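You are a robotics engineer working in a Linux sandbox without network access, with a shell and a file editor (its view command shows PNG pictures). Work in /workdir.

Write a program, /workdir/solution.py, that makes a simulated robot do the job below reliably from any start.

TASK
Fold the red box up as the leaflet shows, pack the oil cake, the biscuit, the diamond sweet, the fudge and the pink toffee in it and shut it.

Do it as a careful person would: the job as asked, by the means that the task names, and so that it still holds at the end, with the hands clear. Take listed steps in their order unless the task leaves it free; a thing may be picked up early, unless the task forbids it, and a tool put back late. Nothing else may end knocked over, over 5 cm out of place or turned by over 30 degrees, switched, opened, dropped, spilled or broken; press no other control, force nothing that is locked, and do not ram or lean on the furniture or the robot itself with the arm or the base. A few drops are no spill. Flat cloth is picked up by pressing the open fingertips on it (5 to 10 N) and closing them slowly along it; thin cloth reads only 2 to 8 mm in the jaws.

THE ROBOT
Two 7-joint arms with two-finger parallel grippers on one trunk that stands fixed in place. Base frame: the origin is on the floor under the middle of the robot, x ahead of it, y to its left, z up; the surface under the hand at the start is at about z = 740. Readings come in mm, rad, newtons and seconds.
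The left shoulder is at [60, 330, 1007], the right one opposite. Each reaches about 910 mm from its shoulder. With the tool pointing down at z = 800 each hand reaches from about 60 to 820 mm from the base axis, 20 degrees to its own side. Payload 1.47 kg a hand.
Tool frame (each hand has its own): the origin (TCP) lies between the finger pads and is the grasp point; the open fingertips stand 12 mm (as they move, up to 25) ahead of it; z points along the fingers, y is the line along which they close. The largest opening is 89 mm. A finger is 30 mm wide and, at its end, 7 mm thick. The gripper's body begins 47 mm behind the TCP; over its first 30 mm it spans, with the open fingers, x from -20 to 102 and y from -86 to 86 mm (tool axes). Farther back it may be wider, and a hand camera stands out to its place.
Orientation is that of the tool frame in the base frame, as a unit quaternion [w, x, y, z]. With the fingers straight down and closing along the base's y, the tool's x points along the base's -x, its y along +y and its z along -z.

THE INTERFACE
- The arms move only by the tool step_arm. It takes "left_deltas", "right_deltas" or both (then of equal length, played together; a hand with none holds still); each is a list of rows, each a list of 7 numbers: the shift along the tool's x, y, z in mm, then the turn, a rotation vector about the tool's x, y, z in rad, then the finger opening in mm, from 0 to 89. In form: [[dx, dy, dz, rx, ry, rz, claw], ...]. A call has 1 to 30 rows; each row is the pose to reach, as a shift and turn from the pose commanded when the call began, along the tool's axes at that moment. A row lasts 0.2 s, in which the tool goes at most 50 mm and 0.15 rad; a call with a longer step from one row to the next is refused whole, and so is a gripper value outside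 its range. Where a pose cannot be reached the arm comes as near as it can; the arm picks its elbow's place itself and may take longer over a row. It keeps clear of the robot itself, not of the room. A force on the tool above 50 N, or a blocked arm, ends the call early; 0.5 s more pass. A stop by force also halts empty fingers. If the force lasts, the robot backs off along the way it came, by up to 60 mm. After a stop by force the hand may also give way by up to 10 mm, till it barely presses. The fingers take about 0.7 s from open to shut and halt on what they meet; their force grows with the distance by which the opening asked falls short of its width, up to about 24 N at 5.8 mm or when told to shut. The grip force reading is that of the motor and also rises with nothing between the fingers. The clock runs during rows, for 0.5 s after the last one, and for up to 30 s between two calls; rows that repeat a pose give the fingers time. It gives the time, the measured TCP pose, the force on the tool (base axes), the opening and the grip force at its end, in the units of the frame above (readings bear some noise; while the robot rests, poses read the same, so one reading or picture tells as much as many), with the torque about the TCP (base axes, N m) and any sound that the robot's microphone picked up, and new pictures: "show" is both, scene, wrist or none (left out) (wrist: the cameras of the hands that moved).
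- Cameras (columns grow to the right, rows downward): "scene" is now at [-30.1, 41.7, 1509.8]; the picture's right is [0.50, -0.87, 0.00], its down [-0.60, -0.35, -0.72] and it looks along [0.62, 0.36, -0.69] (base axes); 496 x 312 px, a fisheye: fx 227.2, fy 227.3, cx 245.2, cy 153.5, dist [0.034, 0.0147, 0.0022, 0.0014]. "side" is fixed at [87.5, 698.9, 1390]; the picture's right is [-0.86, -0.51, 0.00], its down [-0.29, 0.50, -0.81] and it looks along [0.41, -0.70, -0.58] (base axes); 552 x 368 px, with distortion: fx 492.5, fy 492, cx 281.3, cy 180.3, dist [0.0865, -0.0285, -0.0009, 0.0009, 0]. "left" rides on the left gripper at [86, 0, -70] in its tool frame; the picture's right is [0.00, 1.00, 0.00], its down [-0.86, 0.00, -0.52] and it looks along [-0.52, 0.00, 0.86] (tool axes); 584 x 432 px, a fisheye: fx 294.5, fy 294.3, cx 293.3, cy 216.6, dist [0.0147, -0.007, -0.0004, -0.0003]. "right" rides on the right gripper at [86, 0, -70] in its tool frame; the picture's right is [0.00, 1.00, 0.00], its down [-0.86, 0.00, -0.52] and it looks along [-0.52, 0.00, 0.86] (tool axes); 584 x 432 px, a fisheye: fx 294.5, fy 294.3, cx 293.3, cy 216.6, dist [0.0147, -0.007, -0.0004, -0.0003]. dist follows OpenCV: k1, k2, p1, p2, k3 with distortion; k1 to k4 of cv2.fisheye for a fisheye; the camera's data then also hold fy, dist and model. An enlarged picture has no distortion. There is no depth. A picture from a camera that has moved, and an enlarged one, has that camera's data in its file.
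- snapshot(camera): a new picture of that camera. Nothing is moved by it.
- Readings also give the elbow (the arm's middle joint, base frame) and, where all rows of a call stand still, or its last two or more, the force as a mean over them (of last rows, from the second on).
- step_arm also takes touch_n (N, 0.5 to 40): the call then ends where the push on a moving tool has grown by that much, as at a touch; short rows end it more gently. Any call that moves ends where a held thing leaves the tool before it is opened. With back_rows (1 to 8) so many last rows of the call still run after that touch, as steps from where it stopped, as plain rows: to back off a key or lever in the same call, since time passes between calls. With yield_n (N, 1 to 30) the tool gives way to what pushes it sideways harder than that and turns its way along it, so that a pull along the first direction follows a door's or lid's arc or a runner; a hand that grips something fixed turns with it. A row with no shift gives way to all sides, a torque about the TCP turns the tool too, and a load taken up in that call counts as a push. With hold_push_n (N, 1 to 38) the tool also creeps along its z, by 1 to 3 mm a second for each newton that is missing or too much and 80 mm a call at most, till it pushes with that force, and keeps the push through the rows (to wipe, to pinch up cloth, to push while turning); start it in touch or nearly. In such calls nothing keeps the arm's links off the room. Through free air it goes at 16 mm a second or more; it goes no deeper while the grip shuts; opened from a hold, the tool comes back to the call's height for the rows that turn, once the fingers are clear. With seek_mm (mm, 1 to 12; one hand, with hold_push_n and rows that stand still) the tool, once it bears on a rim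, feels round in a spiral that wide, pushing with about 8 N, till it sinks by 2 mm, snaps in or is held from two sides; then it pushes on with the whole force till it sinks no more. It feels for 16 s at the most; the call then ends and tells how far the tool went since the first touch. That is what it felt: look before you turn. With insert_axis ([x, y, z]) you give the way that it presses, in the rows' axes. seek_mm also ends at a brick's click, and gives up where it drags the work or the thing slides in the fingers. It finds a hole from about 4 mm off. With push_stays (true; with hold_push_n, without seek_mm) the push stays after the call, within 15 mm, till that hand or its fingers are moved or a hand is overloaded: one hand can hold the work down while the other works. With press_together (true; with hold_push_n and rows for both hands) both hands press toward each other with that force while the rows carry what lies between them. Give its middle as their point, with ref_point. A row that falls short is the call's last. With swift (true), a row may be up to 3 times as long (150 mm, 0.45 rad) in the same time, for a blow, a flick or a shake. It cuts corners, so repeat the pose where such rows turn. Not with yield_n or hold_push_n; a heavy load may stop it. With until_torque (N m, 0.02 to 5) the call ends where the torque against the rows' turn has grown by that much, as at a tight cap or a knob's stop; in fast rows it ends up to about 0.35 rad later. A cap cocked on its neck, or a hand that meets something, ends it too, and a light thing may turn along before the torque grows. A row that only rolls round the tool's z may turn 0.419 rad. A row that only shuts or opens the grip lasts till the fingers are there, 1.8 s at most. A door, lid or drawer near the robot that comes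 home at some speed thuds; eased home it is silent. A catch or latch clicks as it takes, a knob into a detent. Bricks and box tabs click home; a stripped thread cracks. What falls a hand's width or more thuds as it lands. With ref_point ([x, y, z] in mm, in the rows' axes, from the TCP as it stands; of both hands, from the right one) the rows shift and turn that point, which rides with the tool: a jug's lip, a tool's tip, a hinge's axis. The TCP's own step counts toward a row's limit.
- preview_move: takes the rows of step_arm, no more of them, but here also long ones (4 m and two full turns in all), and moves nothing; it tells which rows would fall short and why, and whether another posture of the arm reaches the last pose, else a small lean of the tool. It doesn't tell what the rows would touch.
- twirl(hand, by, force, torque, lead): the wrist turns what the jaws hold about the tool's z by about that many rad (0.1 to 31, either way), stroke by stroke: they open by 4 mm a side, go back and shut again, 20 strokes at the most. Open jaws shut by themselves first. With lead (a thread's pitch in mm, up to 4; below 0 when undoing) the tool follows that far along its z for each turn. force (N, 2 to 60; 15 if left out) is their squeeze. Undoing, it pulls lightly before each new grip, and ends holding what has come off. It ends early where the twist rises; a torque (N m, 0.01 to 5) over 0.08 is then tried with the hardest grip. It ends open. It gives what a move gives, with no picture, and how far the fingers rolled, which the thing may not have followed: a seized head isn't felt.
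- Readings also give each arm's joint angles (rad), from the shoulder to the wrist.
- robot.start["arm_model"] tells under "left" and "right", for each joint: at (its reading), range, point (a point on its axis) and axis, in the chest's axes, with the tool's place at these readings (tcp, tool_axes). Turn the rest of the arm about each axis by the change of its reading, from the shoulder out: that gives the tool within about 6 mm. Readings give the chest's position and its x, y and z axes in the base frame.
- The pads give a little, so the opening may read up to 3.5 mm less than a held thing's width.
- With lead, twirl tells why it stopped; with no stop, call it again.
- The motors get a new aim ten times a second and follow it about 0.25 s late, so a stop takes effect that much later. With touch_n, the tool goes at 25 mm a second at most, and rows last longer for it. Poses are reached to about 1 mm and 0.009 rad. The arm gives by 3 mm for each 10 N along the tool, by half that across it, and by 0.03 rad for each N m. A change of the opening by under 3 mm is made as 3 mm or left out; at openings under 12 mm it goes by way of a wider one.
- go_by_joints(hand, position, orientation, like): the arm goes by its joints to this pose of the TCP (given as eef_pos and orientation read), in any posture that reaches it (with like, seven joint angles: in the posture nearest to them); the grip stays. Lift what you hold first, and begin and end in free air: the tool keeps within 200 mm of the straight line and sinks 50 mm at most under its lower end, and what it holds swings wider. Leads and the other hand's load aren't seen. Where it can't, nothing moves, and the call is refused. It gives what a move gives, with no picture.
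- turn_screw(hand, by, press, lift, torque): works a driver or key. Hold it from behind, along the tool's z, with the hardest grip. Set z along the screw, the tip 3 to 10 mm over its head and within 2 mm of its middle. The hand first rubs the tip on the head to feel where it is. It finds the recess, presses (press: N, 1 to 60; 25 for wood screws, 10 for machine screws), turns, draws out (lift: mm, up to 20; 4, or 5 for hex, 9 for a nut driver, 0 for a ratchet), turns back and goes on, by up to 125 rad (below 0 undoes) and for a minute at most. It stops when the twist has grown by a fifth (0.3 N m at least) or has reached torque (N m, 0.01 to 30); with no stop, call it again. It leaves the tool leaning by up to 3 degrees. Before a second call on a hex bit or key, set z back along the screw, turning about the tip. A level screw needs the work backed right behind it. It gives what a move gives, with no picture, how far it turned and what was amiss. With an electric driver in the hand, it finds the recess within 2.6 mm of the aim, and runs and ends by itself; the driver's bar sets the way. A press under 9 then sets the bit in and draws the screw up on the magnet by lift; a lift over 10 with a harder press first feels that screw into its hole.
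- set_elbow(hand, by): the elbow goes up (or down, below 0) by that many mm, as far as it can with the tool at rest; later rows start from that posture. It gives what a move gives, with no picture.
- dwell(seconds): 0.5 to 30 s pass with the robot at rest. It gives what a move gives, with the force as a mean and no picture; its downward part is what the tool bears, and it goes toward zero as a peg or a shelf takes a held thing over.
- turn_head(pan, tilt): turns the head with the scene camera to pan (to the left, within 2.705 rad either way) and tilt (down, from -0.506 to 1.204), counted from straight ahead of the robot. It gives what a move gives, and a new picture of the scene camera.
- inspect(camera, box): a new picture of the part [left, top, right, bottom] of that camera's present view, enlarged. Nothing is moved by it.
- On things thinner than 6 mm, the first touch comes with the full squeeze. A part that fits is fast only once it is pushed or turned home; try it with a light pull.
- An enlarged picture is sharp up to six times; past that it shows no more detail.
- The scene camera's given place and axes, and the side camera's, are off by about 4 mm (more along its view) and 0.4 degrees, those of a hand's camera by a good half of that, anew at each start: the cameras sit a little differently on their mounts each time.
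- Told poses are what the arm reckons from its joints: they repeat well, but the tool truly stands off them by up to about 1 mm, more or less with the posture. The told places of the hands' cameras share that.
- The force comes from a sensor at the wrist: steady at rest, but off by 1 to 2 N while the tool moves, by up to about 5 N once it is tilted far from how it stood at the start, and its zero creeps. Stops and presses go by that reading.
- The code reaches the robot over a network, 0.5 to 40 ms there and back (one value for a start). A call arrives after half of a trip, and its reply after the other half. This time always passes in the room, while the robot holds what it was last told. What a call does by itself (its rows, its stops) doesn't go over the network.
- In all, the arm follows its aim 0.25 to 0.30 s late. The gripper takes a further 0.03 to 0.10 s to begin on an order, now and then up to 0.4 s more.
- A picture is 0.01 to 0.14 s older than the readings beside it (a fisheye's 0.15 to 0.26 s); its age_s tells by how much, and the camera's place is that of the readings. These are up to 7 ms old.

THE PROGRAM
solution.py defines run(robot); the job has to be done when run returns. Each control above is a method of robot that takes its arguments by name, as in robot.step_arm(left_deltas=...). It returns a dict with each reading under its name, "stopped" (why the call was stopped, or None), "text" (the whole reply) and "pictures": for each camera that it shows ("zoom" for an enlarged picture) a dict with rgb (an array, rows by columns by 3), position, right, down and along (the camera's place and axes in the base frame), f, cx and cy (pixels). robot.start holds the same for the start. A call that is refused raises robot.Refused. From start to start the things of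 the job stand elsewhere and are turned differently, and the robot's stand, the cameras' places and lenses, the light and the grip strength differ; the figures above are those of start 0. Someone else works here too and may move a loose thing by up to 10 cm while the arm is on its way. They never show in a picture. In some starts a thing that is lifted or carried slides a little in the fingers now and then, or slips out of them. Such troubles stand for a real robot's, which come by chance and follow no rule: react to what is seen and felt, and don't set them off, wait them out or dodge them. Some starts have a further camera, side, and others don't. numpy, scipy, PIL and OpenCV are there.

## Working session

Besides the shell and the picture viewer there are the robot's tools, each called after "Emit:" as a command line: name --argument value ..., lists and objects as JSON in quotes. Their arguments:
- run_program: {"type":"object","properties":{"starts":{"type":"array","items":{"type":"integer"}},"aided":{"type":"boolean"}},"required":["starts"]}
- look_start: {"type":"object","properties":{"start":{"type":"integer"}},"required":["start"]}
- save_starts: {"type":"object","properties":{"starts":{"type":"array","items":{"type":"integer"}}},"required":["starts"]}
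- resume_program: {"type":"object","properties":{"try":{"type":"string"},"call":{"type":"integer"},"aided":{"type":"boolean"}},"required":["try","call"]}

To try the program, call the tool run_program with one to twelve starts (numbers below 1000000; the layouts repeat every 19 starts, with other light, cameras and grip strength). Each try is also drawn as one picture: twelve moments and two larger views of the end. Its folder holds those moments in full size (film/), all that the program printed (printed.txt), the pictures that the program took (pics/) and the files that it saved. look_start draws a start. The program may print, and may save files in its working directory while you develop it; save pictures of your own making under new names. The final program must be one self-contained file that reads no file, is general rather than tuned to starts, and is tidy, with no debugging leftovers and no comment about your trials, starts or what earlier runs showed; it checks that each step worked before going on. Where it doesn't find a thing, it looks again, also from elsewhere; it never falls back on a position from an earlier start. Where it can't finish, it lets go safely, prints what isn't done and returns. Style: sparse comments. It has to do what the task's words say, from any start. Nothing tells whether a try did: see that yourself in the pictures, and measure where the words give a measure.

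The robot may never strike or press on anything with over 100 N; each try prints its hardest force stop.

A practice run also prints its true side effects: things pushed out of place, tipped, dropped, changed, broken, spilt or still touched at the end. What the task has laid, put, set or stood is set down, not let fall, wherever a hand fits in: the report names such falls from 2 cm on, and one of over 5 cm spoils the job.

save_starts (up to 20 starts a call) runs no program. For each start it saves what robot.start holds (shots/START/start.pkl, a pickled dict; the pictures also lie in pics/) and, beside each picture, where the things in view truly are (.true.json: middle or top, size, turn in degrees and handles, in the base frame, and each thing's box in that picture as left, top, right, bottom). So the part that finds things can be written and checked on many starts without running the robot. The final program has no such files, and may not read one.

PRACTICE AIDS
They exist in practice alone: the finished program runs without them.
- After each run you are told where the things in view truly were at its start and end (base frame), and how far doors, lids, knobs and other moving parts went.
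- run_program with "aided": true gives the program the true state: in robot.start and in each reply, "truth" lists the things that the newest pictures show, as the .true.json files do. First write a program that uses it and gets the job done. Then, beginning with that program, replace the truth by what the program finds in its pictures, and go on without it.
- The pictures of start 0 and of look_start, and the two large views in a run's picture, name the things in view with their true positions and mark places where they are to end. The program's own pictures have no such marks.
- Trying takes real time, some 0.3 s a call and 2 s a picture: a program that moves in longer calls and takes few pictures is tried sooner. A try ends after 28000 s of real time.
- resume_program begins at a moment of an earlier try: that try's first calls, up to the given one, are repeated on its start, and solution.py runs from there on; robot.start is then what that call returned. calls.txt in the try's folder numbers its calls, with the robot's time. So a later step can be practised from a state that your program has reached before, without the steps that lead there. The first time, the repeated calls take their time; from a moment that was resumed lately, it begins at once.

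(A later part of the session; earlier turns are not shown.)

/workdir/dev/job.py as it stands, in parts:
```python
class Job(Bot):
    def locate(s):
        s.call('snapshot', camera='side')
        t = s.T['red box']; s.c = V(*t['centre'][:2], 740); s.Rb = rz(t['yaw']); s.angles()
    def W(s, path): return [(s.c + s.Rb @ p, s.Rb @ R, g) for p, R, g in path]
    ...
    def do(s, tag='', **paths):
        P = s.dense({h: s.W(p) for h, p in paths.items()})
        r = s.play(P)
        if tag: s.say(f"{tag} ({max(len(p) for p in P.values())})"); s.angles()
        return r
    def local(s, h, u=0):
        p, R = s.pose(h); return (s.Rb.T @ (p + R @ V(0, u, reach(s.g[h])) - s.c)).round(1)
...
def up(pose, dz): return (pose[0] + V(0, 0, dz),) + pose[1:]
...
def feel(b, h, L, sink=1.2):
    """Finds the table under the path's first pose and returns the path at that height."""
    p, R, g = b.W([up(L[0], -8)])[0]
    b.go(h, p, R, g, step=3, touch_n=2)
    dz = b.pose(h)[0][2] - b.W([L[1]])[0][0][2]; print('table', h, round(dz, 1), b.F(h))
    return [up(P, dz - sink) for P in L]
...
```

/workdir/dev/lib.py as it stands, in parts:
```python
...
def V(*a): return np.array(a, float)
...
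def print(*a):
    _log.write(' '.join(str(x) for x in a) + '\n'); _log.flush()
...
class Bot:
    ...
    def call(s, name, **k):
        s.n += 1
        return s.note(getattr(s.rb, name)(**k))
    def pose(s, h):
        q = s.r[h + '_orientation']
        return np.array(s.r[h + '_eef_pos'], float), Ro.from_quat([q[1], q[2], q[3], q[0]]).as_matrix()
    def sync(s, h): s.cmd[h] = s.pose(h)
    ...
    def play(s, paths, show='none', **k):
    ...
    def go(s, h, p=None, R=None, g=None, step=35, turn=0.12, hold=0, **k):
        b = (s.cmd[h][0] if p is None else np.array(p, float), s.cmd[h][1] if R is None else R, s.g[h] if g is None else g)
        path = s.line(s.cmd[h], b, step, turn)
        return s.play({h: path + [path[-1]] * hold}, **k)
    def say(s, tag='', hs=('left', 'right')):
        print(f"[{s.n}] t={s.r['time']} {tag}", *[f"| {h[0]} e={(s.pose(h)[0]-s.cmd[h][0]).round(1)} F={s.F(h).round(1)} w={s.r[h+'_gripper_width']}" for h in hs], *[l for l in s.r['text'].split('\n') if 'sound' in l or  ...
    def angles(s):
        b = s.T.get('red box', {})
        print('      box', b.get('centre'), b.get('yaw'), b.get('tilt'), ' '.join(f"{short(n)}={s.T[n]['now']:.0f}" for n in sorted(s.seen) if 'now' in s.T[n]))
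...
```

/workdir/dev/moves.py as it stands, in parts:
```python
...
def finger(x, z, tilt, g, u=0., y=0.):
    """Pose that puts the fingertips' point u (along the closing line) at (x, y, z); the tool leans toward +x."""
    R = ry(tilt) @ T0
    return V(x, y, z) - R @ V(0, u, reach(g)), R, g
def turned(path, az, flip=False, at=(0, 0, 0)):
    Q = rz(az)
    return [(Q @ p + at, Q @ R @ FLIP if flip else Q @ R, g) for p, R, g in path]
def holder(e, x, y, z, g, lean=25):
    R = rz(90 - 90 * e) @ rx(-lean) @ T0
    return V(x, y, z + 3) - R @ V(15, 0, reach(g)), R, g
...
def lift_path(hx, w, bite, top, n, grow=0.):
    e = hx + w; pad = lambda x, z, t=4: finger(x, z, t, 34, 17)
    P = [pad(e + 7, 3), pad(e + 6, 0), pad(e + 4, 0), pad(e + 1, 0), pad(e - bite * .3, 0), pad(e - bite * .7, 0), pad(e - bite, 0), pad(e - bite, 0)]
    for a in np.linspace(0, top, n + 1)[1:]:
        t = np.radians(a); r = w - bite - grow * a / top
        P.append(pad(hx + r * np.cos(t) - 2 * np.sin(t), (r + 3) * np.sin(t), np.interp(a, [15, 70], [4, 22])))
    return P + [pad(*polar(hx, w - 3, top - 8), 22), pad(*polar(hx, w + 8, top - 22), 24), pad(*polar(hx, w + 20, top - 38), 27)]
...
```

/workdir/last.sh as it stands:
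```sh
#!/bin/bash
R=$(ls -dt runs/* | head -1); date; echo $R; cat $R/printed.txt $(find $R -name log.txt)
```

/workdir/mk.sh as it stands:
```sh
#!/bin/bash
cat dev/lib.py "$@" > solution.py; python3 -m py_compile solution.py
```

```bash
cd /workdir && grep -l push_stays runs/*/solution.py; for r in 011 012 013 014; do echo == $r; sed -n '/^def run/,$p' runs/${r}_*/solution.py | head -40; cat runs/${r}_*/log.txt runs/${r}_*/printed.txt 2>/dev/null | cut -c1-260 | head -30; done
```

```text
runs/006_start1/solution.py
runs/007_start1/solution.py
runs/008_start1/solution.py
runs/009_start1/solution.py
runs/010_start1/solution.py
runs/012_start1/solution.py
== 011
def run(robot):
    b = Bot(robot)
    r = b.call('turn_head', pan=-0.3, tilt=0.75); b.scene = r['pictures']['scene']
    P = V(430, -100, 1000)
    a = P + V(0, 0, 80) - b.scene['position']; a /= np.linalg.norm(a)
    side = np.cross(a, V(0, 0, 1)); side /= np.linalg.norm(side)
    R0 = np.array([a, side, np.cross(a, side)]).T
    print(R0)
    jump(b, 'right', P, R0)
    for R, g in ((R0, 0), (R0, 50), (R0, 89), (R0 @ rz(-90), 89)):
        b.go('right', P, R, g=g, hold=3); b.say()
        r = zoom(b, 'scene', P - 85 * R[:, 2], 52)
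        pickle.dump((r['pictures']['zoom'], b.pose('right'), g), open(f'grip_{b.n}.pkl', 'wb'))
    r = zoom(b, 'scene', P - 200 * R[:, 2], 100)
    pickle.dump((r['pictures']['zoom'], b.pose('right'), g), open(f'grip_{b.n}.pkl', 'wb'))
[[ 0.72 -0.16 -0.68]
 [-0.12 -0.99  0.11]
 [-0.69  0.   -0.73]]
jump right [0.34 0.4  0.01 1.48 0.36 1.92 0.52] 0.0 -> [0.302, 0.403, 0.052, 1.48, 0.353, 1.918, 0.531] 5.8 None
[3] t=7.2  | l e=[0. 0. 0.] F=[ 0.  -0.   0.3] w=88.9 | r e=[ 0.1 -0.2  0.2] F=[ 0.2  0.3 -0.1] w=0.0
[5] t=9.0  | l e=[0. 0. 0.] F=[0.  0.  0.2] w=88.9 | r e=[ 0.1 -0.2  0.2] F=[ 0.2  0.3 -0.1] w=49.7
[7] t=10.8  | l e=[0. 0. 0.] F=[0.  0.  0.3] w=88.9 | r e=[ 0.1 -0.2  0.1] F=[ 0.2  0.3 -0.1] w=88.9
[9] t=14.7  | l e=[0. 0. 0.] F=[ 0.1 -0.1  0.1] w=88.9 | r e=[-0.1  0.3  0.3] F=[0.2 0.2 0.1] w=88.9
== 012
def run(robot):
    b = Bot(robot)
    c = V(466.4, -104, 740); Rb = rz(-91.0)
    B = lambda *p: c + Rb @ V(*p)
    T0 = np.array([[0, 1, 0], [1, 0, 0], [0, 0, -1.]])
    RL = Rb @ ry(-30) @ rz(90) @ T0
    jump(b, 'right', B(150, 0, 100), Rb @ T0)
    jump(b, 'left', B(-40, 0, 100), RL)
    b.call('snapshot', camera='side'); b.angles()
    tipL = lambda *p: B(*p) - RL[:, 2] * reach(70)
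    b.go('left', tipL(-5, 0, 25), RL, g=70)
    b.go('left', tipL(-5, 0, 0), step=4, touch_n=2); b.say('left touch')
    r = b.go('left', hold=5, hold_push_n=25, push_stays=True); b.say('left press'); b.angles()
    def pad(x, z, tilt, g=34):
        R = Rb @ ry(tilt) @ T0
        return B(x, 0, z) - R @ V(0, g / 2, reach(g)), R, g
    b.go('right', *pad(139, 10, 4), hold=2)
    b.go('right', *pad(139, -5, 4), step=3, touch_n=2); b.say('touch', ['right'])
    z0 = b.cmd['right'][0][2] - pad(139, 0, 4)[0][2]; print('z0', z0)
    b.play({'right': [pad(x, z0 - .7, 4) for x in (137, 134, 131, 129, 127, 125, 123.5, 123.5)]}); b.say('edge')
    r = 123.5 - 81.5
    def arc(a): t = np.radians(a); return pad(81.5 + r * np.cos(t) - 2 * np.sin(t), z0 - .7 + (r + 3) * np.sin(t), 4)
    for a0, a in ((0, 20), (20, 40), (40, 60)):
        b.play({'right': [arc(t) for t in np.linspace(a0, a, 5)[1:]]}); b.say(f'a={a}'); b.angles()
    b.play({'right': [pad(*a) for a in ((112, 42, 6), (122, 40, 10), (134, 34, 15), (140, 22, 20), (138, 11, 20), (138, 11, 20))]}); b.say('back'); b.angles()
    def ramp(th, d, tilt=20):
        t = np.radians(th); u = np.radians(tilt)
        return pad(81.5 + 50 * np.cos(t) + 1.5 * np.sin(t) - d * np.sin(u), 1.5 + 50 * np.sin(t) - d * np.cos(u), tilt)
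    b.play({'right': [ramp(th, d) for th, d in ((25, 12), (32, 12), (40, 13), (48, 14), (56, 16), (63, 19), (68, 24), (70, 30))]}); b.say('ramp'); b.angles()
    def grip(th, g=0, rho=20):
        R = Rb @ ry(90 - th) @ T0; t = np.radians(th)
        return B(81.5 + rho * np.cos(t), 0, 1.5 + rho * np.sin(t)) - R @ V(0, 0, reach(g)), R, g
    p = ramp(70, 30); x, z = (Rb.T @ (p[0] + p[1] @ V(0, 17, reach(34)) - c))[[0, 2]]
    b.play({'right': [pad(x, z, 20, 24), pad(x, z, 20, 14), grip(70, 4), grip(70), grip(70), grip(70)]}); b.say('grip'); b.angles()
    b.call('snapshot', camera='right')
    b.go('left', tipL(-15, 0, 60)); b.go('left', tipL(-220, 0, 160)); b.call('snapshot', camera='side'); b.angles()
    th = 70
    for top in (90, 110, 125, 140, 140):
        n = int((top - th) / 7.5) + 1
        b.play({'right': [grip(t) for t in np.linspace(th, top, n + 1)[1:]] + [grip(top)] * 2}); b.say(f'top {top}', ['right']); print(b.r['right_wrist_torque']); b.angles()
jump right [ 0.19  0.01 -0.    2.43 -0.    0.7   0.2 ] 0.0 -> [0.019, 0.01, 0.166, 2.435, 0.0, 0.698, 0.204] 3.9 None
jump left [0.58 0.35 0.11 2.09 0.82 0.51 1.55] 0.0 -> [0.576, 0.347, 0.119, 2.091, 0.817, 0.513, 1.546] 9.3 None
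      box [466.0, -104.0, 741.0] -91.0 0 BW=-0 FW=-0 LBE=0 LFE=-0 LS=-0 RBE=0 RFE=-0 RS=-0 WT=-0
[5] t=12.2 left touch | l e=[ 0.9  0.4 -0. ] F=[0.  0.4 0.5] w=69.8 | r e=[0.2 0.2 0.2] F=[0.3 0.2 0. ] w=88.9
    stopped in row 6 (left hand): the force on the tool passed its limit at 50 N (the readings are from after the stop); the commanded pose is now the measured one
[6] t=13.8 left press | l e=[0. 0. 0.] F=[-1.9  4.6 13.2] w=70.6 | r e=[0.2 0.2 0.2] F=[ 0.3  0.3 -0. ] w=88.9
      box [468.0, -110.0, 741.0] -91.0 0 BW=0 FW=0 LBE=0 LFE=0 LS=0 RBE=0 RFE=0 RS=0 WT=-0
[8] t=16.8 touch | r e=[-0.1  0.3 -0. ] F=[ 0.2 -0.2  0.6] w=33.5
z0 1.0139668722063107
[9] t=19.0 edge | l e=[0.  0.2 0.4] F=[0.2 1.3 2.3] w=69.8 | r e=[ 0.3 -0.8  0.5] F=[ 0.5 -2.7  2.6] w=34.6
[10] t=20.3 a=20 | l e=[-0.1 -0.1  0.4] F=[0.  0.5 2. ] w=69.8 | r e=[ 0.3  0.1 -0.2] F=[ 0.3  0.2 -0.2] w=33.5
      box [468.0, -96.0, 741.0] -91.0 0 BW=-0 FW=0 LBE=0 LFE=0 LS=0 RBE=0 RFE=0 RS=1 WT=-0
[11] t=21.7 a=40 | l e=[ 0.  -0.1  0.4] F=[-0.4  0.4  2.2] w=69.8 | r e=[-0.4  0.4  0.1] F=[0.3 0.2 0. ] w=33.5
      box [468.0, -96.0, 741.0] -91.0 0 BW=-0 FW=0 LBE=0 LFE=0 LS=0 RBE=0 RFE=0 RS=1 WT=-0
[12] t=23.0 a=60 | l e=[ 0.  -0.1  0.4] F=[-0.5  0.5  1.8] w=69.8 | r e=[-0.1  0.   0.3] F=[0.4 0.  0.2] w=33.5
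      box [468.0, -96.0, 741.0] -91.0 0 BW=-0 FW=0 LBE=0 LFE=0 LS=0 RBE=0 RFE=0 RS=1 WT=-0
[13] t=24.8 back | l e=[ 0.  -0.1  0.4] F=[-0.4  0.5  1.9] w=69.8 | r e=[-0.4  0.  -0.8] F=[ 0.1  0.1 -0.1] w=33.5
      box [468.0, -96.0, 741.0] -91.0 0 BW=0 FW=0 LBE=0 LFE=0 LS=0 RBE=0 RFE=0 RS=1 WT=-0
[14] t=26.9 ramp | l e=[ 0.  -0.1  0.4] F=[-0.5  0.4  1.8] w=69.8 | r e=[-0.1  0.4 -0.1] F=[ 0.3  0.2 -0.2] w=33.5
      box [468.0, -96.0, 741.0] -91.0 0 BW=0 FW=0 LBE=0 LFE=0 LS=0 RBE=0 RFE=0 RS=1 WT=-0
[15] t=29.0 grip | l e=[ 0.  -0.1  0.4] F=[-0.2  0.4  2. ] w=69.8 | r e=[-0.1  0.9 -0.3] F=[ 0.2  0.4 -0.2] w=0.0
      box [468.0, -96.0, 741.0] -91.0 0 BW=0 FW=0 LBE=0 LFE=0 LS=0 RBE=0 RFE=0 RS=1 WT=-0
      box [468.0, -96.0, 741.0] -91.0 0 BW=0 FW=0 IW=-0 LS=0 RBE=0 RFE=0 RS=1 WT=-0
[20] t=33.5 top 90 | r e=[-0.2  0.3  0.4] F=[ 0.1  0.1 -0.1] w=0.0
[-0.06, 0.03, 0.0]
      box [468.0, -96.0, 741.0] -91.0 0 BW=0 FW=0 IW=-0 LS=0 RBE=0 RFE=0 RS=1 WT=-0
      box [468.0, -96.0, 741.0] -91.0 0 BW=0 FW=0 IW=-0 LS=0 RBE=0 RFE=0 RS=1 WT=-0
      box [468.0, -96.0, 741.0] -91.0 0 BW=0 FW=0 IW=-0 LS=0 RBE=0 RFE=0 RS=1 WT=-0
[24] t=41.3 top 110 | r e=[ 0.4  0.7 -0.2] F=[ 0.3  0.1 -0.1] w=0.0
[-0.06, 0.02, -0.01]
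== 013
def run(robot):
    b = Bot(robot)
    p0, RL = b.cmd['left']; b.g['left'] = 70
    def rep(tag):
        print(tag, (b.pose('left')[0] - p0).round(1), b.r['left_force'], b.r.get('left_mean force'), b.r['stopped'], b.r['time']); 
    for d in (2, 4, 6):
        b.play({'left': [(p0 - V(0, 0, d), RL, 70)] * 8}); rep(f'd={d}')
        if d == 4: print(b.r['text'])
        b.call('dwell', seconds=1); rep('  dwell')
        b.play({'left': [(p0 - V(0, 0, d), RL, 70)] * 4}); rep('  again')
        b.play({'left': [(p0 + V(0, 0, 5), RL, 70)] * 3}); rep('  up')
    b.call('snapshot', camera='side'); b.angles()
d=2 [-0.6 -0.7 -0.2] [-0.3, 1.2, 3.5] [-0.24, 1.13, 3.61] None 14.4
  dwell [-0.6 -0.7 -0.2] [-0.3, 1.2, 3.6] [-0.23, 1.1, 3.64] None 15.9
  again [-0.6 -0.7 -0.2] [-0.3, 0.9, 3.6] [-0.23, 1.14, 3.66] None 17.2
  up [-1.  -0.5  5.1] [0.0, 0.1, 0.1] [0.03, 0.07, 0.25] None 18.4
d=4 [-0.5 -0.9 -0.4] [-1.3, 1.1, 7.1] [-1.43, 1.17, 6.87] None 20.5
time: 20.5
left_eef_pos: [467.1, -90.0, 766.3]
left_orientation: [0.183, 0.688, 0.678, -0.184]
left_force: [-1.3, 1.1, 7.1]
left_mean force: [-1.43, 1.17, 6.87]
left_wrist_torque: [0.05, 0.07, 0.01]
left_gripper_width: 70.6
left_grasp_force: 1.8
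left_joint angles: [0.572, 0.562, 0.19, 2.009, 0.929, 0.367, 1.431]
left_elbow: [222.2, 212.9, 1228.0]
right_eef_pos: [463.2, -253.8, 840.3]
right_orientation: [-0.001, 1.0, -0.009, -0.001]
right_force: [0.3, 0.2, -0.2]
right_mean force: [0.34, 0.28, -0.05]
right_wrist_torque: [-0.04, 0.04, 0.0]
right_gripper_width: 88.9
right_grasp_force: 0.1
right_joint angles: [0.021, 0.01, 0.166, 2.433, 0.0, 0.7, 0.204]
right_elbow: [115.1, -320.1, 1299.0]
left joints allow a turn about the tool's z of: [5.934, -1.745]
chest position: [-0.0, 0.1, 1006.9]
chest axes: [[1.0, 0.0, 0.0001], [0.0, 1.0, 0.0], [-0.0001, 0.0, 1.0]]
head pan, tilt: [0.504, 1.201]
  dwell [-0.5 -0.9 -0.4] [-1.4, 1.1, 7.0] [-1.39, 1.02, 6.99] None 22.1
  again [-0.5 -0.9 -0.4] [-1.4, 0.9, 7.0] [-1.36, 1.02, 6.98] None 23.4
== 014
def run(robot):
    b = Bot(robot)
    c = V(466.4, -104, 740); Rb = rz(-91.0)
    B = lambda *p: c + Rb @ V(*p)
    T0 = np.array([[0, 1, 0], [1, 0, 0], [0, 0, -1.]])
    RL = Rb @ ry(-30) @ rz(90) @ T0
    tipL = lambda *p: B(*p) - RL[:, 2] * reach(70)
    p0 = b.cmd['left'][0]; b.g['left'] = 70; b.call('snapshot', camera='side')
    b.go('left', p0 - V(0, 0, 16), RL, step=4, hold=3); b.say('left press'); b.angles()
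    def pad(x, z, tilt, g=34):
        R = Rb @ ry(tilt) @ T0
        return B(x, 0, z) - R @ V(0, g / 2, reach(g)), R, g
    b.go('right', *pad(139, 10, 4), hold=2)
    b.go('right', *pad(139, -5, 4), step=3, touch_n=2); b.say('touch', ['right'])
    z0 = b.cmd['right'][0][2] - pad(139, 0, 4)[0][2]; print('z0', z0)
    b.play({'right': [pad(x, z0 - .7, 4) for x in (137, 134, 131, 129, 127, 125, 123.5, 123.5)]}); b.say('edge')
    r = 123.5 - 81.5
    def arc(a): t = np.radians(a); return pad(81.5 + r * np.cos(t) - 2 * np.sin(t), z0 - .7 + (r + 3) * np.sin(t), 4)
    for a0, a in ((0, 20), (20, 40), (40, 60)):
        b.play({'right': [arc(t) for t in np.linspace(a0, a, 5)[1:]]}); b.say(f'a={a}'); b.angles()
    if b.T['red box right side']['now'] < 20: return
    b.play({'right': [pad(*a) for a in ((112, 42, 6), (122, 40, 10), (134, 34, 15), (140, 22, 20), (138, 11, 20), (138, 11, 20))]}); b.say('back'); b.angles()
    def ramp(th, d, tilt=20):
        t = np.radians(th); u = np.radians(tilt)
        return pad(81.5 + 50 * np.cos(t) + 1.5 * np.sin(t) - d * np.sin(u), 1.5 + 50 * np.sin(t) - d * np.cos(u), tilt)
    b.play({'right': [ramp(th, d) for th, d in ((25, 12), (32, 12), (40, 13), (48, 14), (56, 16), (63, 19), (68, 24), (70, 30))]}); b.say('ramp'); b.angles()
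    def grip(th, g=0, rho=20):
        R = Rb @ ry(90 - th) @ T0; t = np.radians(th)
        return B(81.5 + rho * np.cos(t), 0, 1.5 + rho * np.sin(t)) - R @ V(0, 0, reach(g)), R, g
    p = ramp(70, 30); x, z = (Rb.T @ (p[0] + p[1] @ V(0, 17, reach(34)) - c))[[0, 2]]
    b.play({'right': [pad(x, z, 20, 24), pad(x, z, 20, 14), grip(70, 4), grip(70), grip(70), grip(70)]}); b.say('grip'); b.angles()
    b.call('snapshot', camera='right')
    b.go('left', tipL(-15, 0, 60)); b.go('left', tipL(-220, 0, 160)); b.call('snapshot', camera='side'); b.angles()
    th = 70
    for top in (90, 110, 125, 140, 140):
        n = int((top - th) / 7.5) + 1
        b.play({'right': [grip(t) for t in np.linspace(th, top, n + 1)[1:]] + [grip(top)] * 2}); b.say(f'top {top}', ['right']); print(b.r['right_wrist_torque']); b.angles()
        th = top - 38
        b.play({'right': [grip(t) for t in np.linspace(top, th, 7)[1:]] + [grip(th)]}); b.angles()
        b.go('right', *grip(th, 24), hold=3); b.angles()
[2] t=14.4 left press | l e=[ 0.8 -1.3 14.1] F=[-4.8  5.3 23.8] w=74.2 | r e=[-0.4  0.2  0.3] F=[ 0.4  0.3 -0.1] w=88.9
      box [466.0, -104.0, 741.0] -91.0 0 BW=0 FW=0 LBE=0 LFE=0 LS=0 RBE=0 RFE=0 RS=0 WT=-0
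[4] t=17.4 touch | r e=[-0.4  0.5 -0. ] F=[-0.3 -0.3  1. ] w=33.5
z0 1.1139668721903035
[5] t=19.5 edge | l e=[ 1.7 -0.7 15.9] F=[-0.1  2.1  4.1] w=70.6 | r e=[ 0.6 -1.9  0.5] F=[ 0.4 -4.2  2.5] w=34.6
[6] t=20.9 a=20 | l e=[ 1.6 -0.9 15.9] F=[-0.1  1.6  4. ] w=70.6 | r e=[-0.1  0.6 -0.1] F=[ 0.   0.2 -0.2] w=33.5
      box [467.0, -98.0, 741.0] -92.0 0 BW=0 FW=0 LBE=0 LFE=0 LS=0 RBE=0 RFE=0 RS=1 WT=-0
[7] t=22.2 a=40 | l e=[ 1.6 -1.  15.9] F=[-0.2  1.5  4. ] w=70.6 | r e=[-0.1 -0.2 -0.1] F=[ 0.1  0.  -0.1] w=33.5
      box [467.0, -98.0, 741.0] -92.0 0 BW=0 FW=0 LBE=0 LFE=0 LS=0 RBE=0 RFE=0 RS=1 WT=-0
[8] t=23.6 a=60 | l e=[ 1.6 -1.  15.9] F=[0.1 1.2 3.8] w=70.6 | r e=[-0.1  0.4 -0.2] F=[ 0.4  0.2 -0.1] w=33.5
      box [467.0, -98.0, 741.0] -92.0 0 BW=0 FW=0 LBE=0 LFE=0 LS=0 RBE=0 RFE=0 RS=1 WT=-0
```

```bash
cd /workdir && cat > dev/e15.py <<'EOF'
def run(robot):
    b = Job(robot); b.locate()
    h, w = 'right', 'left'; sx = 1
    H = holder(sx, -20 * sx, 0, 0, 0); T = lambda P: turned(P, 90 - 90 * sx, sx < 0)
    L = T(lift_path(81.5, 50, 8, 70, 14))
    b.do(**{h: [up(H, 60), up(H, 4)], w: [up(L[0], 90), up(L[0], 4)]}); L = feel(b, w, L)
    p, R, g = b.W([up(H, -8)])[0]; b.go(h, p, R, g, step=3, touch_n=2); b.say('touch', [h])
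    for n in (8, 14, 20, 26, 26):
        F = b.F(h); d = V(F[0], F[1], 0) / 1.5 * 1.0
        p, R = b.pose(h); b.sync(h)
        r = b.play({h: [(p + d * t, R, g) for t in (.5, 1, 1, 1, 1, 1)]}, hold_push_n=n, push_stays=True); b.say(f'push {n} d={d.round(1)} p={b.local(h)}', [h]); b.angles()
        if n == 8: print(r['text'])
    b.call('dwell', seconds=2); b.say('dwell')
    for a, c in ((0, 8), (8, 9), (9, 11), (11, 14), (14, 22), (22, 25)):
        b.do(f'{c}', **{w: L[a:c]}); print(b.local(w, 17), b.local(h))
EOF
./mk.sh dev/moves.py dev/job.py dev/e15.py
```

```text
(no output)
```

Emit:
resume_program --try "021_start14" --call 3 --aided true

```text
start 14: the program ran to its end; ended at 37 s after 18 calls; force stops 0; side effects: sweet box is still touched; picture: runs/025_start14/film.png
truly, at the start (base frame, mm): red box middle [522.0, -128.0, 741.0], turned 170.0 degrees; oil cake middle [601.0, 210.0, 762.0], turned 91.0 degrees; red box inside top [522.0, -130.0, 743.0], turned 170.0 degrees; biscuit middle [562.0, 137.0, 756.0], turned 91.0 degrees; diamond sweet middle [519.0, 208.0, 756.0], turned 99.0 degrees; fudge middle [480.0, 135.0, 758.0], turned 175.0 degrees; pink toffee middle [437.0, 206.0, 757.0], turned 84.0 degrees; red box right side middle [417.0, -110.0, 741.0], turned to -0.0 degrees (shut 90.0, open 0.0); red box front wall middle [541.0, -23.0, 741.0], turned to -0.0 degrees (shut 90.0, open 0.0); red box right front ear middle [436.0, -4.0, 741.0], turned to -0.0 degrees (shut 90.0, open 0.0); red box wall top middle [546.0, 5.0, 741.0], turned to -0.0 degrees (shut 90.0, open 0.0); red box back wall middle [503.0, -233.0, 741.0], turned to -0.0 degrees (shut 90.0, open 0.0); red box left side middle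 [627.0, -147.0, 741.0], turned to -0.0 degrees (shut 90.0, open 0.0); red box inner wall middle [550.0, 33.0, 741.0], turned to 0.0 degrees (shut 90.0, open 0.0); red box right back ear middle [399.0, -214.0, 741.0], turned to 0.0 degrees (shut 90.0, open 0.0); red box left front ear middle [646.0, -41.0, 741.0], turned to -0.0 degrees (shut 90.0, open 0.0)
truly, at the end (base frame, mm): red box middle [523.0, -128.0, 741.0], turned 170.0 degrees; oil cake middle [601.0, 210.0, 762.0], turned 91.0 degrees; red box inside top [523.0, -129.0, 743.0], turned 170.0 degrees; biscuit middle [562.0, 137.0, 756.0], turned 91.0 degrees; diamond sweet middle [519.0, 208.0, 756.0], turned 99.0 degrees; fudge middle [480.0, 135.0, 758.0], turned 175.0 degrees; pink toffee middle [437.0, 206.0, 757.0], turned 84.0 degrees; red box right side middle [418.0, -109.0, 742.0], turned to 0.2 degrees (shut 90.0, open 0.0); red box left side middle [629.0, -146.0, 741.0], turned to 0.1 degrees (shut 90.0, open 0.0); red box front wall middle [542.0, -22.0, 741.0], turned to 0.0 degrees (shut 90.0, open 0.0); red box back wall middle [505.0, -233.0, 741.0], turned to 0.1 degrees (shut 90.0, open 0.0); red box right back ear middle [400.0, -214.0, 742.0], turned to 0.1 degrees (shut 90.0, open 0.0); red box right front ear middle [437.0, -3.0, 742.0], turned to 0.0 degrees (shut 90.0, open 0.0); red box wall top middle [547.0, 6.0, 742.0], turned to -0.0 degrees (shut 90.0, open 0.0); red box left front ear middle [647.0, -40.0, 742.0], turned to 0.0 degrees (shut 90.0, open 0.0); red box left back ear middle [610.0, -251.0, 742.0], turned to 0.1 degrees (shut 90.0, open 0.0)
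truly, parts that move: red box right side turns from 90 (shut) to 0 (open) degrees: -0 at the start, -0 to 0.9 on the way, 0.2 at the end; red box front wall turns from 90 (shut) to 0 (open) degrees: -0 at the start, -0 to -0 on the way, 0 at the end; red box right front ear turns from 90 (shut) to 0 (open) degrees: -0 at the start, -0 to -0 on the way, 0 at the end; red box wall top turns from 90 (shut) to 0 (open) degrees: -0 at the start, -0 to -0 on the way, -0 at the end; red box back wall turns from 90 (shut) to 0 (open) degrees: -0 at the start, -0 to 0.1 on the way, 0.1 at the end; red box left side turns from 90 (shut) to 0 (open) degrees: -0 at the start, -0 to 0.1 on the way, 0.1 at the end; red box inner wall turns from 90 (shut) to 0 (open) degrees: 0 at the start, 0 to 0 on the way, 0 at the end; red box right back ear turns from 90 (shut) to 0 (open) degrees: 0 at the start, 0 to 0.1 on the way, 0.1 at the end
```

```bash
cd /workdir && ./last.sh | cut -c1-300
```

```text
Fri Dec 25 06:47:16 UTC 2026
runs/025_start14
      box [522.0, -128.0, 741.0] 170.0 0 BW=-0 FW=-0 IW=0 LFE=-0 LLW=0 L=0 RBE=0 RLW=0 WT=-0
table left 0.4 [ 0.3 -0.1  0.7]
[4] t=13.4 touch | r e=[ 2.  -0.5 -0. ] F=[0.2 0.1 0.7] w=0.0
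[5] t=15.2 push 8 d=[0.1 0.1 0. ] p=[-23.4 -14.8   8.8] | r e=[0. 0. 0.] F=[-2.5 -2.3  8.2] w=0.0
      box [523.0, -128.0, 741.0] 170.0 0 BW=0 FW=0 LBE=0 LFE=0 LS=0 RBE=0 RFE=0 RS=0 WT=-0
time: 15.2
left_eef_pos: [399.9, -107.0, 766.1]
left_orientation: [0.021, -0.644, 0.764, -0.027]
left_force: [0.1, 0.1, 0.4]
left_mean force: [0.08, 0.06, 0.4]
left_wrist_torque: [0.0, 0.02, -0.01]
left_gripper_width: 33.7
left_grasp_force: 0.0
left_joint angles: [0.82, 0.538, 0.105, 1.948, -0.173, 0.614, -0.695]
left_elbow: [188.9, 184.2, 1232.0]
right_eef_pos: [545.6, -127.7, 771.2]
right_orientation: [0.167, -0.627, 0.749, 0.135]
right_force: [-2.5, -2.3, 8.3]
right_mean force: [-2.46, -2.27, 8.18]
right_still pressing with: 8
right_wrist_torque: [-0.1, 0.06, 0.0]
right_gripper_width: 0.0
right_grasp_force: 22.3
right_joint angles: [0.099, 0.436, 0.229, 2.166, 0.723, 0.438, 1.401]
right_elbow: [228.0, -300.9, 1250.9]
right joints allow a turn about the tool's z of: [1.745, -5.76]
chest position: [-0.2, -0.2, 1007.2]
chest axes: [[1.0, 0.0, 0.0002], [0.0, 1.0, 0.0], [-0.0002, 0.0, 1.0]]
head pan, tilt: [-0.218, 0.817]
[6] t=17.0 push 14 d=[-1.6 -1.5  0. ] p=[-23.4 -14.8   8.6] | r e=[0. 0. 0.] F=[-2.4 -2.9 13.9] w=0.0
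      box [523.0, -128.0, 741.0] 170.0 0 BW=0 FW=0 LBE=0 LFE=0 LS=0 RBE=0 RFE=0 RS=0 WT=-0
[7] t=18.8 push 20 d=[-1.6 -1.9  0. ] p=[-23.4 -14.9   8.5] | r e=[0. 0. 0.] F=[-3.4 -3.  19.9] w=0.0
      box [523.0, -128.0, 741.0] 170.0 0 BW=0 FW=0 LBE=0 LFE=0 LS=0 RBE=0 RFE=0 RS=0 WT=-0
[8] t=20.5 push 26 d=[-2.2 -2.   0. ] p=[-23.4 -14.9   8.4] | r e=[0. 0. 0.] F=[-3.8 -4.1 26.5] w=0.0
      box [523.0, -128.0, 741.0] 170.0 0 BW=0 FW=0 LBE=0 LFE=0 LS=0 RBE=0 RFE=0 RS=0 WT=-0
[9] t=22.3 push 26 d=[-2.5 -2.7  0. ] p=[-23.3 -14.9   8.5] | r e=[0. 0. 0.] F=[-1.3 -0.8 27.4] w=0.0
      box [523.0, -128.0, 741.0] 170.0 0 BW=0 FW=0 LBE=0 LFE=0 LS=0 RBE=0 RFE=0 RS=0 WT=-0
[10] t=24.9 dwell | l e=[-0.9 -0.4  0.1] F=[0.  0.1 0.3] w=33.7 | r e=[0. 0. 0.] F=[-1.  -0.4 27.2] w=0.0
[11] t=27.1 8 (8) | l e=[-5.7  0.4  0.6] F=[-9.2  4.9  6.6] w=35.7 | r e=[0. 0. 0.] F=[-0.4 -0.3 26.7] w=0.0
      box [523.0, -128.0, 741.0] 170.0 0 BW=0 FW=0 LBE=0 LFE=0 LS=0 RBE=0 RFE=0 RS=-0 WT=-0
[129.5   0.6  -0. ] [-23.3 -14.8   8.5]
    (left the tool)
[13] t=29.3 9 (1) | l e=[-5.7  0.3 -2.6] F=[-9.4  2.7  0.7] w=35.4 | r e=[0. 0. 0.] F=[-0.4 -0.3 27. ] w=0.0
      box [523.0, -128.0, 741.0] 170.0 0 BW=0 FW=0 LBE=0 LFE=0 LS=0 RBE=0 RFE=0 RS=1 WT=-0
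[129.2   0.5   0.7] [-23.4 -14.9   8.5]
    (left the tool)
[15] t=31.4 11 (2) | l e=[-0.6  0.  -1. ] F=[ 0.   0.2 -0.1] w=33.7 | r e=[0. 0. 0.] F=[-0.5 -0.2 27. ] w=0.0
      box [523.0, -128.0, 741.0] 170.0 0 BW=0 FW=0 LBE=0 LFE=0 LS=0 RBE=0 RFE=0 RS=0 WT=-0
[122.1  -0.1   9.8] [-23.6 -14.8   8.5]
[16] t=32.6 14 (3) | l e=[-0.7 -0.  -1.1] F=[ 0.   0.6 -0.1] w=33.7 | r e=[0. 0. 0.] F=[-0.5 -0.2 26.8] w=0.0
      box [523.0, -128.0, 741.0] 170.0 0 BW=0 FW=0 LBE=0 LFE=0 LS=0 RBE=0 RFE=0 RS=0 WT=-0
[117.6   0.2  20.6] [-23.6 -14.8   8.5]
[17] t=34.8 22 (8) | l e=[-1.1  0.  -0.6] F=[0.1 0.7 0. ] w=33.7 | r e=[0. 0. 0.] F=[-0.6 -0.3 26.6] w=0.0
      box [523.0, -128.0, 741.0] 170.0 0 BW=0 FW=0 LBE=0 LFE=0 LS=0 RBE=0 RFE=0 RS=0 WT=-0
[95.1  0.2 40.9] [-23.6 -14.8   8.5]
[18] t=36.8 25 (3) | l e=[ 0.5 -0.1 -0.7] F=[0.2 0.6 0. ] w=33.7 | r e=[0. 0. 0.] F=[-0.7 -0.3 27.1] w=0.0
      box [523.0, -128.0, 741.0] 170.0 0 BW=0 FW=0 LBE=0 LFE=0 LS=0 RBE=0 RFE=0 RS=0 WT=-0
[140.4  -0.   37.1] [-23.6 -14.8   8.5]
```

```bash
cd /workdir && cat > dev/e16.py <<'EOF'
def run(robot):
    b = Job(robot); b.locate(); w = 'left'
    Fb = lambda: (b.Rb.T @ b.F(w)).round(1)
    RS = lambda: b.T['red box right side'].get('now')
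    for tilt, g, bite, zs in ((7, 34, 5, .3), (7, 34, 8, .3), (7, 34, 8, -.7), (3, 70, 8, .3), (12, 34, 8, -.5), (7, 34, 11, .3)):
        pad = lambda x, z, y=0: finger(x, z, tilt, g, g / 2, y)
        b.do(left=[pad(139, 12), pad(139, 5), pad(139, 5), pad(139, 5)])
        b.go(w, *b.W([pad(139, -5)])[0], step=3, touch_n=1.5); z0 = b.local(w, g / 2)[2]
        z = z0 + zs
        b.do(left=[pad(137, z), pad(133, z), pad(131 - bite * .6, z), pad(131 - bite, z), pad(131 - bite, z), pad(131 - bite, z)])
        print(tilt, g, bite, zs, 'z0', z0, 'bite', Fb(), b.local(w, g / 2))
        r = 49.5 - bite
        for A in ((2, 4, 6), (9, 12, 15)):
            b.do(left=[pad(81.5 + r * np.cos(t), z + (r + 6) * np.sin(t)) for t in np.radians(A + A[-1:])])
            print('     ', A[-1], RS(), Fb(), b.local(w, g / 2))
        b.do(left=[pad(139, 16)])
    tilt, g = 7, 34
    b.do(left=[pad(139, 2, -10), pad(133, 1, -10), pad(126, 1, -10), pad(126, 1, -10), pad(126, 1, -10)]); print(Fb(), b.local(w, 17))
    for y in (0, 10, 0, -10):
        b.do(left=[pad(126, 1, y)] * 3); print(y, Fb(), b.local(w, 17))
EOF
./mk.sh dev/moves.py dev/job.py dev/e16.py; cat runs/025_start14/calls.txt | cut -c1-150 | head -14
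```

```text
1 0.0 s snapshot
2 5.8 s go_by_joints
3 8.1 s go_by_joints
4 8.1 s snapshot
5 10.4 s step_arm
6 12.0 s step_arm
7 13.4 s step_arm
8 15.2 s step_arm
9 17.0 s step_arm
10 18.8 s step_arm
11 20.5 s step_arm
12 22.3 s step_arm
13 24.9 s dwell
14 27.1 s step_arm
```

Emit:
resume_program --try "025_start14" --call 13 --aided true

```text
start 14: the program ran to its end; ended at 80 s after 42 calls; force stops 0; side effects: sweet box is still touched; sweet box right side is still touched; picture: runs/026_start14/film.png
truly, at the start (base frame, mm): red box middle [522.0, -128.0, 741.0], turned 170.0 degrees; oil cake middle [601.0, 210.0, 762.0], turned 91.0 degrees; red box inside top [522.0, -130.0, 743.0], turned 170.0 degrees; biscuit middle [562.0, 137.0, 756.0], turned 91.0 degrees; diamond sweet middle [519.0, 208.0, 756.0], turned 99.0 degrees; fudge middle [480.0, 135.0, 758.0], turned 175.0 degrees; pink toffee middle [437.0, 206.0, 757.0], turned 84.0 degrees; red box right side middle [417.0, -110.0, 741.0], turned to -0.0 degrees (shut 90.0, open 0.0); red box front wall middle [541.0, -23.0, 741.0], turned to -0.0 degrees (shut 90.0, open 0.0); red box right front ear middle [436.0, -4.0, 741.0], turned to -0.0 degrees (shut 90.0, open 0.0); red box wall top middle [546.0, 5.0, 741.0], turned to -0.0 degrees (shut 90.0, open 0.0); red box back wall middle [503.0, -233.0, 741.0], turned to -0.0 degrees (shut 90.0, open 0.0); red box left side middle [627.0, -147.0, 741.0], turned to -0.0 degrees (shut 90.0, open 0.0); red box inner wall middle [550.0, 33.0, 741.0], turned to 0.0 degrees (shut 90.0, open 0.0); red box right back ear middle [399.0, -214.0, 741.0], turned to 0.0 degrees (shut 90.0, open 0.0); red box left front ear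 middle [646.0, -41.0, 741.0], turned to -0.0 degrees (shut 90.0, open 0.0)
truly, at the end (base frame, mm): red box middle [527.0, -129.0, 741.0], turned 170.0 degrees; oil cake middle [601.0, 210.0, 762.0], turned 91.0 degrees; red box inside top [526.0, -131.0, 743.0], turned 170.0 degrees; biscuit middle [562.0, 137.0, 756.0], turned 91.0 degrees; diamond sweet middle [519.0, 208.0, 756.0], turned 99.0 degrees; fudge middle [480.0, 135.0, 758.0], turned 175.0 degrees; pink toffee middle [437.0, 206.0, 757.0], turned 84.0 degrees; red box right side middle [422.0, -110.0, 742.0], turned to 0.1 degrees (shut 90.0, open 0.0); red box left side middle [632.0, -147.0, 742.0], turned to 0.1 degrees (shut 90.0, open 0.0); red box right front ear middle [440.0, -5.0, 742.0], turned to 0.1 degrees (shut 90.0, open 0.0); red box front wall middle [545.0, -24.0, 742.0], turned to 0.0 degrees (shut 90.0, open 0.0); red box back wall middle [508.0, -234.0, 741.0], turned to 0.1 degrees (shut 90.0, open 0.0); red box right back ear middle [403.0, -215.0, 742.0], turned to 0.1 degrees (shut 90.0, open 0.0); red box wall top middle [550.0, 4.0, 742.0], turned to -0.0 degrees (shut 90.0, open 0.0); red box left front ear middle [650.0, -42.0, 742.0], turned to 0.0 degrees (shut 90.0, open 0.0); red box left back ear middle [613.0, -252.0, 742.0], turned to 0.1 degrees (shut 90.0, open 0.0)
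truly, parts that move: red box right side turns from 90 (shut) to 0 (open) degrees: -0 at the start, -0 to 9.6 on the way, 0.1 at the end; red box front wall turns from 90 (shut) to 0 (open) degrees: -0 at the start, -0 to -0 on the way, 0 at the end; red box right front ear turns from 90 (shut) to 0 (open) degrees: -0 at the start, -0 to 0.1 on the way, 0.1 at the end; red box wall top turns from 90 (shut) to 0 (open) degrees: -0 at the start, -0 to -0 on the way, -0 at the end; red box back wall turns from 90 (shut) to 0 (open) degrees: -0 at the start, -0 to 0.1 on the way, 0.1 at the end; red box left side turns from 90 (shut) to 0 (open) degrees: -0 at the start, -0 to 0.1 on the way, 0.1 at the end; red box inner wall turns from 90 (shut) to 0 (open) degrees: 0 at the start, 0 to 0 on the way, 0 at the end; red box right back ear turns from 90 (shut) to 0 (open) degrees: 0 at the start, 0 to 0.1 on the way, 0.1 at the end
```

```bash
cd /workdir && ./last.sh | cut -c1-300
```

```text
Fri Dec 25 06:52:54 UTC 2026
runs/026_start14
      box [523.0, -128.0, 741.0] 170.0 0 BW=0 FW=0 LBE=0 LFE=0 LS=0 RBE=0 RFE=0 RS=0 WT=-0
7 34 5 0.3 z0 0.6 bite [ 6.8 -2.4  3.4] [130.5  -0.4   0.8]
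      6 2.9 [ 5.8 -1.2 -0.9] [130.3  -0.5   3. ]
      15 0.0 [-0.3 -0.2 -0.1] [124.5  -0.2  14.2]
7 34 8 0.3 z0 0.6 bite [ 2.6 -0.9  4.4] [124.6   1.2   3.1]
      6 0.0 [ 0.1 -0.3  0. ] [123.4  -0.1   5.6]
      15 0.0 [ 0.  -0.2  0. ] [121.4   0.3  13.2]
7 34 8 -0.7 z0 0.5 bite [11.5 -3.   6.6] [130.    0.5   0.4]
      6 1.0 [ 8.8 -0.6 -0.5] [130.    0.2   1.1]
      15 9.2 [ 9.   0.2 -1.6] [129.    0.6   8.3]
3 70 8 0.3 z0 4.5 bite [15.2 -6.9  4.7] [128.4   0.4   3.5]
      6 0.0 [13.7 -5.9  0.2] [129.1  -0.5   5.8]
      15 0.0 [ 1.9 -4.3  1.4] [120.4  -1.6  15.5]
12 34 8 -0.5 z0 1.3 bite [ 8.6 -1.7  5.2] [127.2  -0.    0.9]
      6 1.5 [ 7.5  0.2 -0.5] [127.4   0.2   2.1]
      15 9.6 [ 6.6  0.5 -2.1] [126.6  -0.    9.3]
7 34 11 0.3 z0 0.6 bite [ 2.7 -0.6  4.2] [120.3   1.1   3. ]
      6 0.0 [-0.1 -0.1 -0.3] [119.1   0.    5.5]
      15 0.0 [-0.2 -0.2 -0.3] [118.   -0.3  12.6]
[ 4.9 -1.6  2.3] [127.8 -10.4   0.8]
0 [ 4.6 -3.6  2.5] [128.   -1.4   0.4]
10 [ 4.4 -4.2  2.9] [127.1   8.2   0.5]
0 [2.7 2.  0.4] [127.6   0.9   0.4]
-10 [3.5 2.2 0.2] [127.3  -9.4   0.3]
```

```bash
cd /workdir && cat > dev/e16.py <<'EOF'
def run(robot):
    b = Job(robot); b.locate(); w = 'left'
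    Fb = lambda: (b.Rb.T @ b.F(w)).round(1)
    RS = lambda: b.T['red box right side'].get('now')
    for tilt, g, N, zs, top in ((6, 40, 8, -1.5, 22), (6, 40, 12, -1.5, 22), (9, 30, 8, -1.5, 22), (9, 30, 12, -1.5, 22), (4.5, 56, 8, -1.5, 22), (4.5, 56, 12, -1.5, 22), (6, 40, 14, -1, 22), (6, 40, 11, -1.5, 50)):
        b.locate()
        pad = lambda x, z, y=0, t=tilt: finger(x, z, t, g, g / 2, y)
        b.do(left=[pad(139, 12), pad(139, 4), pad(139, 4)])
        b.go(w, *b.W([pad(139, -5)])[0], step=3, touch_n=1.5); z0 = b.local(w, g / 2)[2]
        z = z0 + zs
        b.do(left=[pad(138, z), pad(135, z), pad(131, z), pad(127, z), pad(127, z), pad(127, z)])
        bite = 4.5 + (N - Fb()[0]) / 1.5
        b.do(left=[pad(131.5 - bite, z)] * 3)
        print(tilt, g, N, zs, 'z0', z0, 'bite', round(bite, 1), Fb(), b.local(w, g / 2))
        r = 50 - bite
        for A in [np.linspace(4, 22, 6)] + [np.linspace(26, 36, 3), np.linspace(40, 50, 3)] * (top > 22):
            b.do(left=[pad(81.5 + r * np.cos(t), z + 1.5 * min(1, t * 10) + (r + 3) * np.sin(t)) for t in np.radians(np.r_[A, A[-1]])])
            print('     ', A[-1], RS(), Fb(), b.local(w, g / 2))
        p = b.local(w, g / 2)
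        b.do(left=[pad(p[0] + 8, p[2] + 2), pad(139, 22)])
    b.angles()
EOF
./mk.sh dev/moves.py dev/job.py dev/e16.py
```

```text
(no output)
```

Emit:
resume_program --try "025_start14" --call 13 --aided true

```text
start 14: the program ran to its end; ended at 96 s after 59 calls; force stops 0; side effects: sweet box is still touched; picture: runs/027_start14/film.png
truly, at the start (base frame, mm): red box middle [522.0, -128.0, 741.0], turned 170.0 degrees; oil cake middle [601.0, 210.0, 762.0], turned 91.0 degrees; red box inside top [522.0, -130.0, 743.0], turned 170.0 degrees; biscuit middle [562.0, 137.0, 756.0], turned 91.0 degrees; diamond sweet middle [519.0, 208.0, 756.0], turned 99.0 degrees; fudge middle [480.0, 135.0, 758.0], turned 175.0 degrees; pink toffee middle [437.0, 206.0, 757.0], turned 84.0 degrees; red box right side middle [417.0, -110.0, 741.0], turned to -0.0 degrees (shut 90.0, open 0.0); red box front wall middle [541.0, -23.0, 741.0], turned to -0.0 degrees (shut 90.0, open 0.0); red box right front ear middle [436.0, -4.0, 741.0], turned to -0.0 degrees (shut 90.0, open 0.0); red box wall top middle [546.0, 5.0, 741.0], turned to -0.0 degrees (shut 90.0, open 0.0); red box back wall middle [503.0, -233.0, 741.0], turned to -0.0 degrees (shut 90.0, open 0.0); red box left side middle [627.0, -147.0, 741.0], turned to -0.0 degrees (shut 90.0, open 0.0); red box inner wall middle [550.0, 33.0, 741.0], turned to 0.0 degrees (shut 90.0, open 0.0); red box right back ear middle [399.0, -214.0, 741.0], turned to 0.0 degrees (shut 90.0, open 0.0); red box left front ear middle [646.0, -41.0, 741.0], turned to -0.0 degrees (shut 90.0, open 0.0)
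truly, at the end (base frame, mm): red box middle [525.0, -128.0, 741.0], turned 170.0 degrees; oil cake middle [601.0, 210.0, 762.0], turned 91.0 degrees; red box inside top [525.0, -129.0, 743.0], turned 170.0 degrees; diamond sweet middle [519.0, 208.0, 756.0], turned 99.0 degrees; fudge middle [480.0, 135.0, 758.0], turned 175.0 degrees; pink toffee middle [437.0, 206.0, 757.0], turned 84.0 degrees; red box right side middle [421.0, -110.0, 749.0], turned to 18.2 degrees (shut 90.0, open 0.0); red box left side middle [630.0, -146.0, 742.0], turned to 0.1 degrees (shut 90.0, open 0.0); red box front wall middle [543.0, -23.0, 741.0], turned to 0.0 degrees (shut 90.0, open 0.0); red box right back ear middle [403.0, -214.0, 749.0], turned to 0.1 degrees (shut 90.0, open 0.0); red box right front ear middle [440.0, -4.0, 749.0], turned to -0.0 degrees (shut 90.0, open 0.0); red box back wall middle [507.0, -233.0, 741.0], turned to 0.1 degrees (shut 90.0, open 0.0); red box wall top middle [548.0, 5.0, 742.0], turned to -0.0 degrees (shut 90.0, open 0.0); red box left front ear middle [648.0, -40.0, 742.0], turned to 0.0 degrees (shut 90.0, open 0.0); red box left back ear middle [612.0, -251.0, 742.0], turned to 0.1 degrees (shut 90.0, open 0.0); red box inner wall middle [553.0, 33.0, 742.0], turned to -0.0 degrees (shut 90.0, open 0.0)
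truly, parts that move: red box right side turns from 90 (shut) to 0 (open) degrees: -0 at the start, -0 to 45.7 on the way, 18.2 at the end; red box front wall turns from 90 (shut) to 0 (open) degrees: -0 at the start, -0 to -0 on the way, 0 at the end; red box right front ear turns from 90 (shut) to 0 (open) degrees: -0 at the start, -0 to -0 on the way, -0 at the end; red box wall top turns from 90 (shut) to 0 (open) degrees: -0 at the start, -0 to -0 on the way, -0 at the end; red box back wall turns from 90 (shut) to 0 (open) degrees: -0 at the start, -0 to 0.1 on the way, 0.1 at the end; red box left side turns from 90 (shut) to 0 (open) degrees: -0 at the start, -0 to 0.1 on the way, 0.1 at the end; red box inner wall turns from 90 (shut) to 0 (open) degrees: 0 at the start, 0 to 0 on the way, -0 at the end; red box right back ear turns from 90 (shut) to 0 (open) degrees: 0 at the start, 0 to 0.1 on the way, 0.1 at the end
```

```bash
cd /workdir && ./last.sh | cut -c1-300 | grep -v '  box'
```

```text
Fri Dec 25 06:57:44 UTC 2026
runs/027_start14
6 40 8 -1.5 z0 0.7 bite 5.6 [ 7.7 -2.1  4.9] [130.2   1.2   0.3]
      22.0 0.0 [-0.1 -0.1  0. ] [122.4   0.1  17.9]
6 40 12 -1.5 z0 0.8 bite 7.2 [10.9 -2.4  6.4] [129.8   1.1   0.3]
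      22.0 14.6 [ 9.4  0.1 -2. ] [127.6   1.1  12.8]
9 30 8 -1.5 z0 0.5 bite 4.9 [ 8.5 -2.2  6.8] [130.4   0.9   0.5]
      22.0 0.0 [-0.2 -0.3 -0.2] [122.3   0.4  18.5]
9 30 12 -1.5 z0 0.5 bite 7.4 [10.3 -2.8  6.3] [130.2   1.1   0. ]
      22.0 14.3 [ 9.7 -0.6 -2.2] [128.3   0.9  12.7]
4.5 56 8 -1.5 z0 0.3 bite 5.1 [ 8.  -2.1  4.7] [130.4   0.9   0.3]
      22.0 0.0 [-0.2 -0.1 -0.1] [122.9  -0.1  18.2]
4.5 56 12 -1.5 z0 0.5 bite 7.9 [11.5 -4.   6.5] [130.   1.   0.]
      22.0 15.1 [ 9.6 -0.  -2.3] [128.3   1.   12.9]
6 40 14 -1 z0 0.4 bite 8.8 [12.5 -4.6  7.4] [129.5   0.2   0.2]
      22.0 15.2 [11.4 -1.2 -1.5] [127.5   0.2  13.4]
6 40 11 -1.5 z0 0.6 bite 6.7 [10.4 -3.   6.4] [130.7   1.    0.1]
      22.0 15.9 [ 8.7 -0.6 -2.4] [128.5   0.8  13.8]
      36.0 30.0 [10.1 -1.7  0.4] [123.2   1.   25. ]
      50.0 45.7 [ 9.9 -1.3  3.6] [115.1   1.1  36. ]
```

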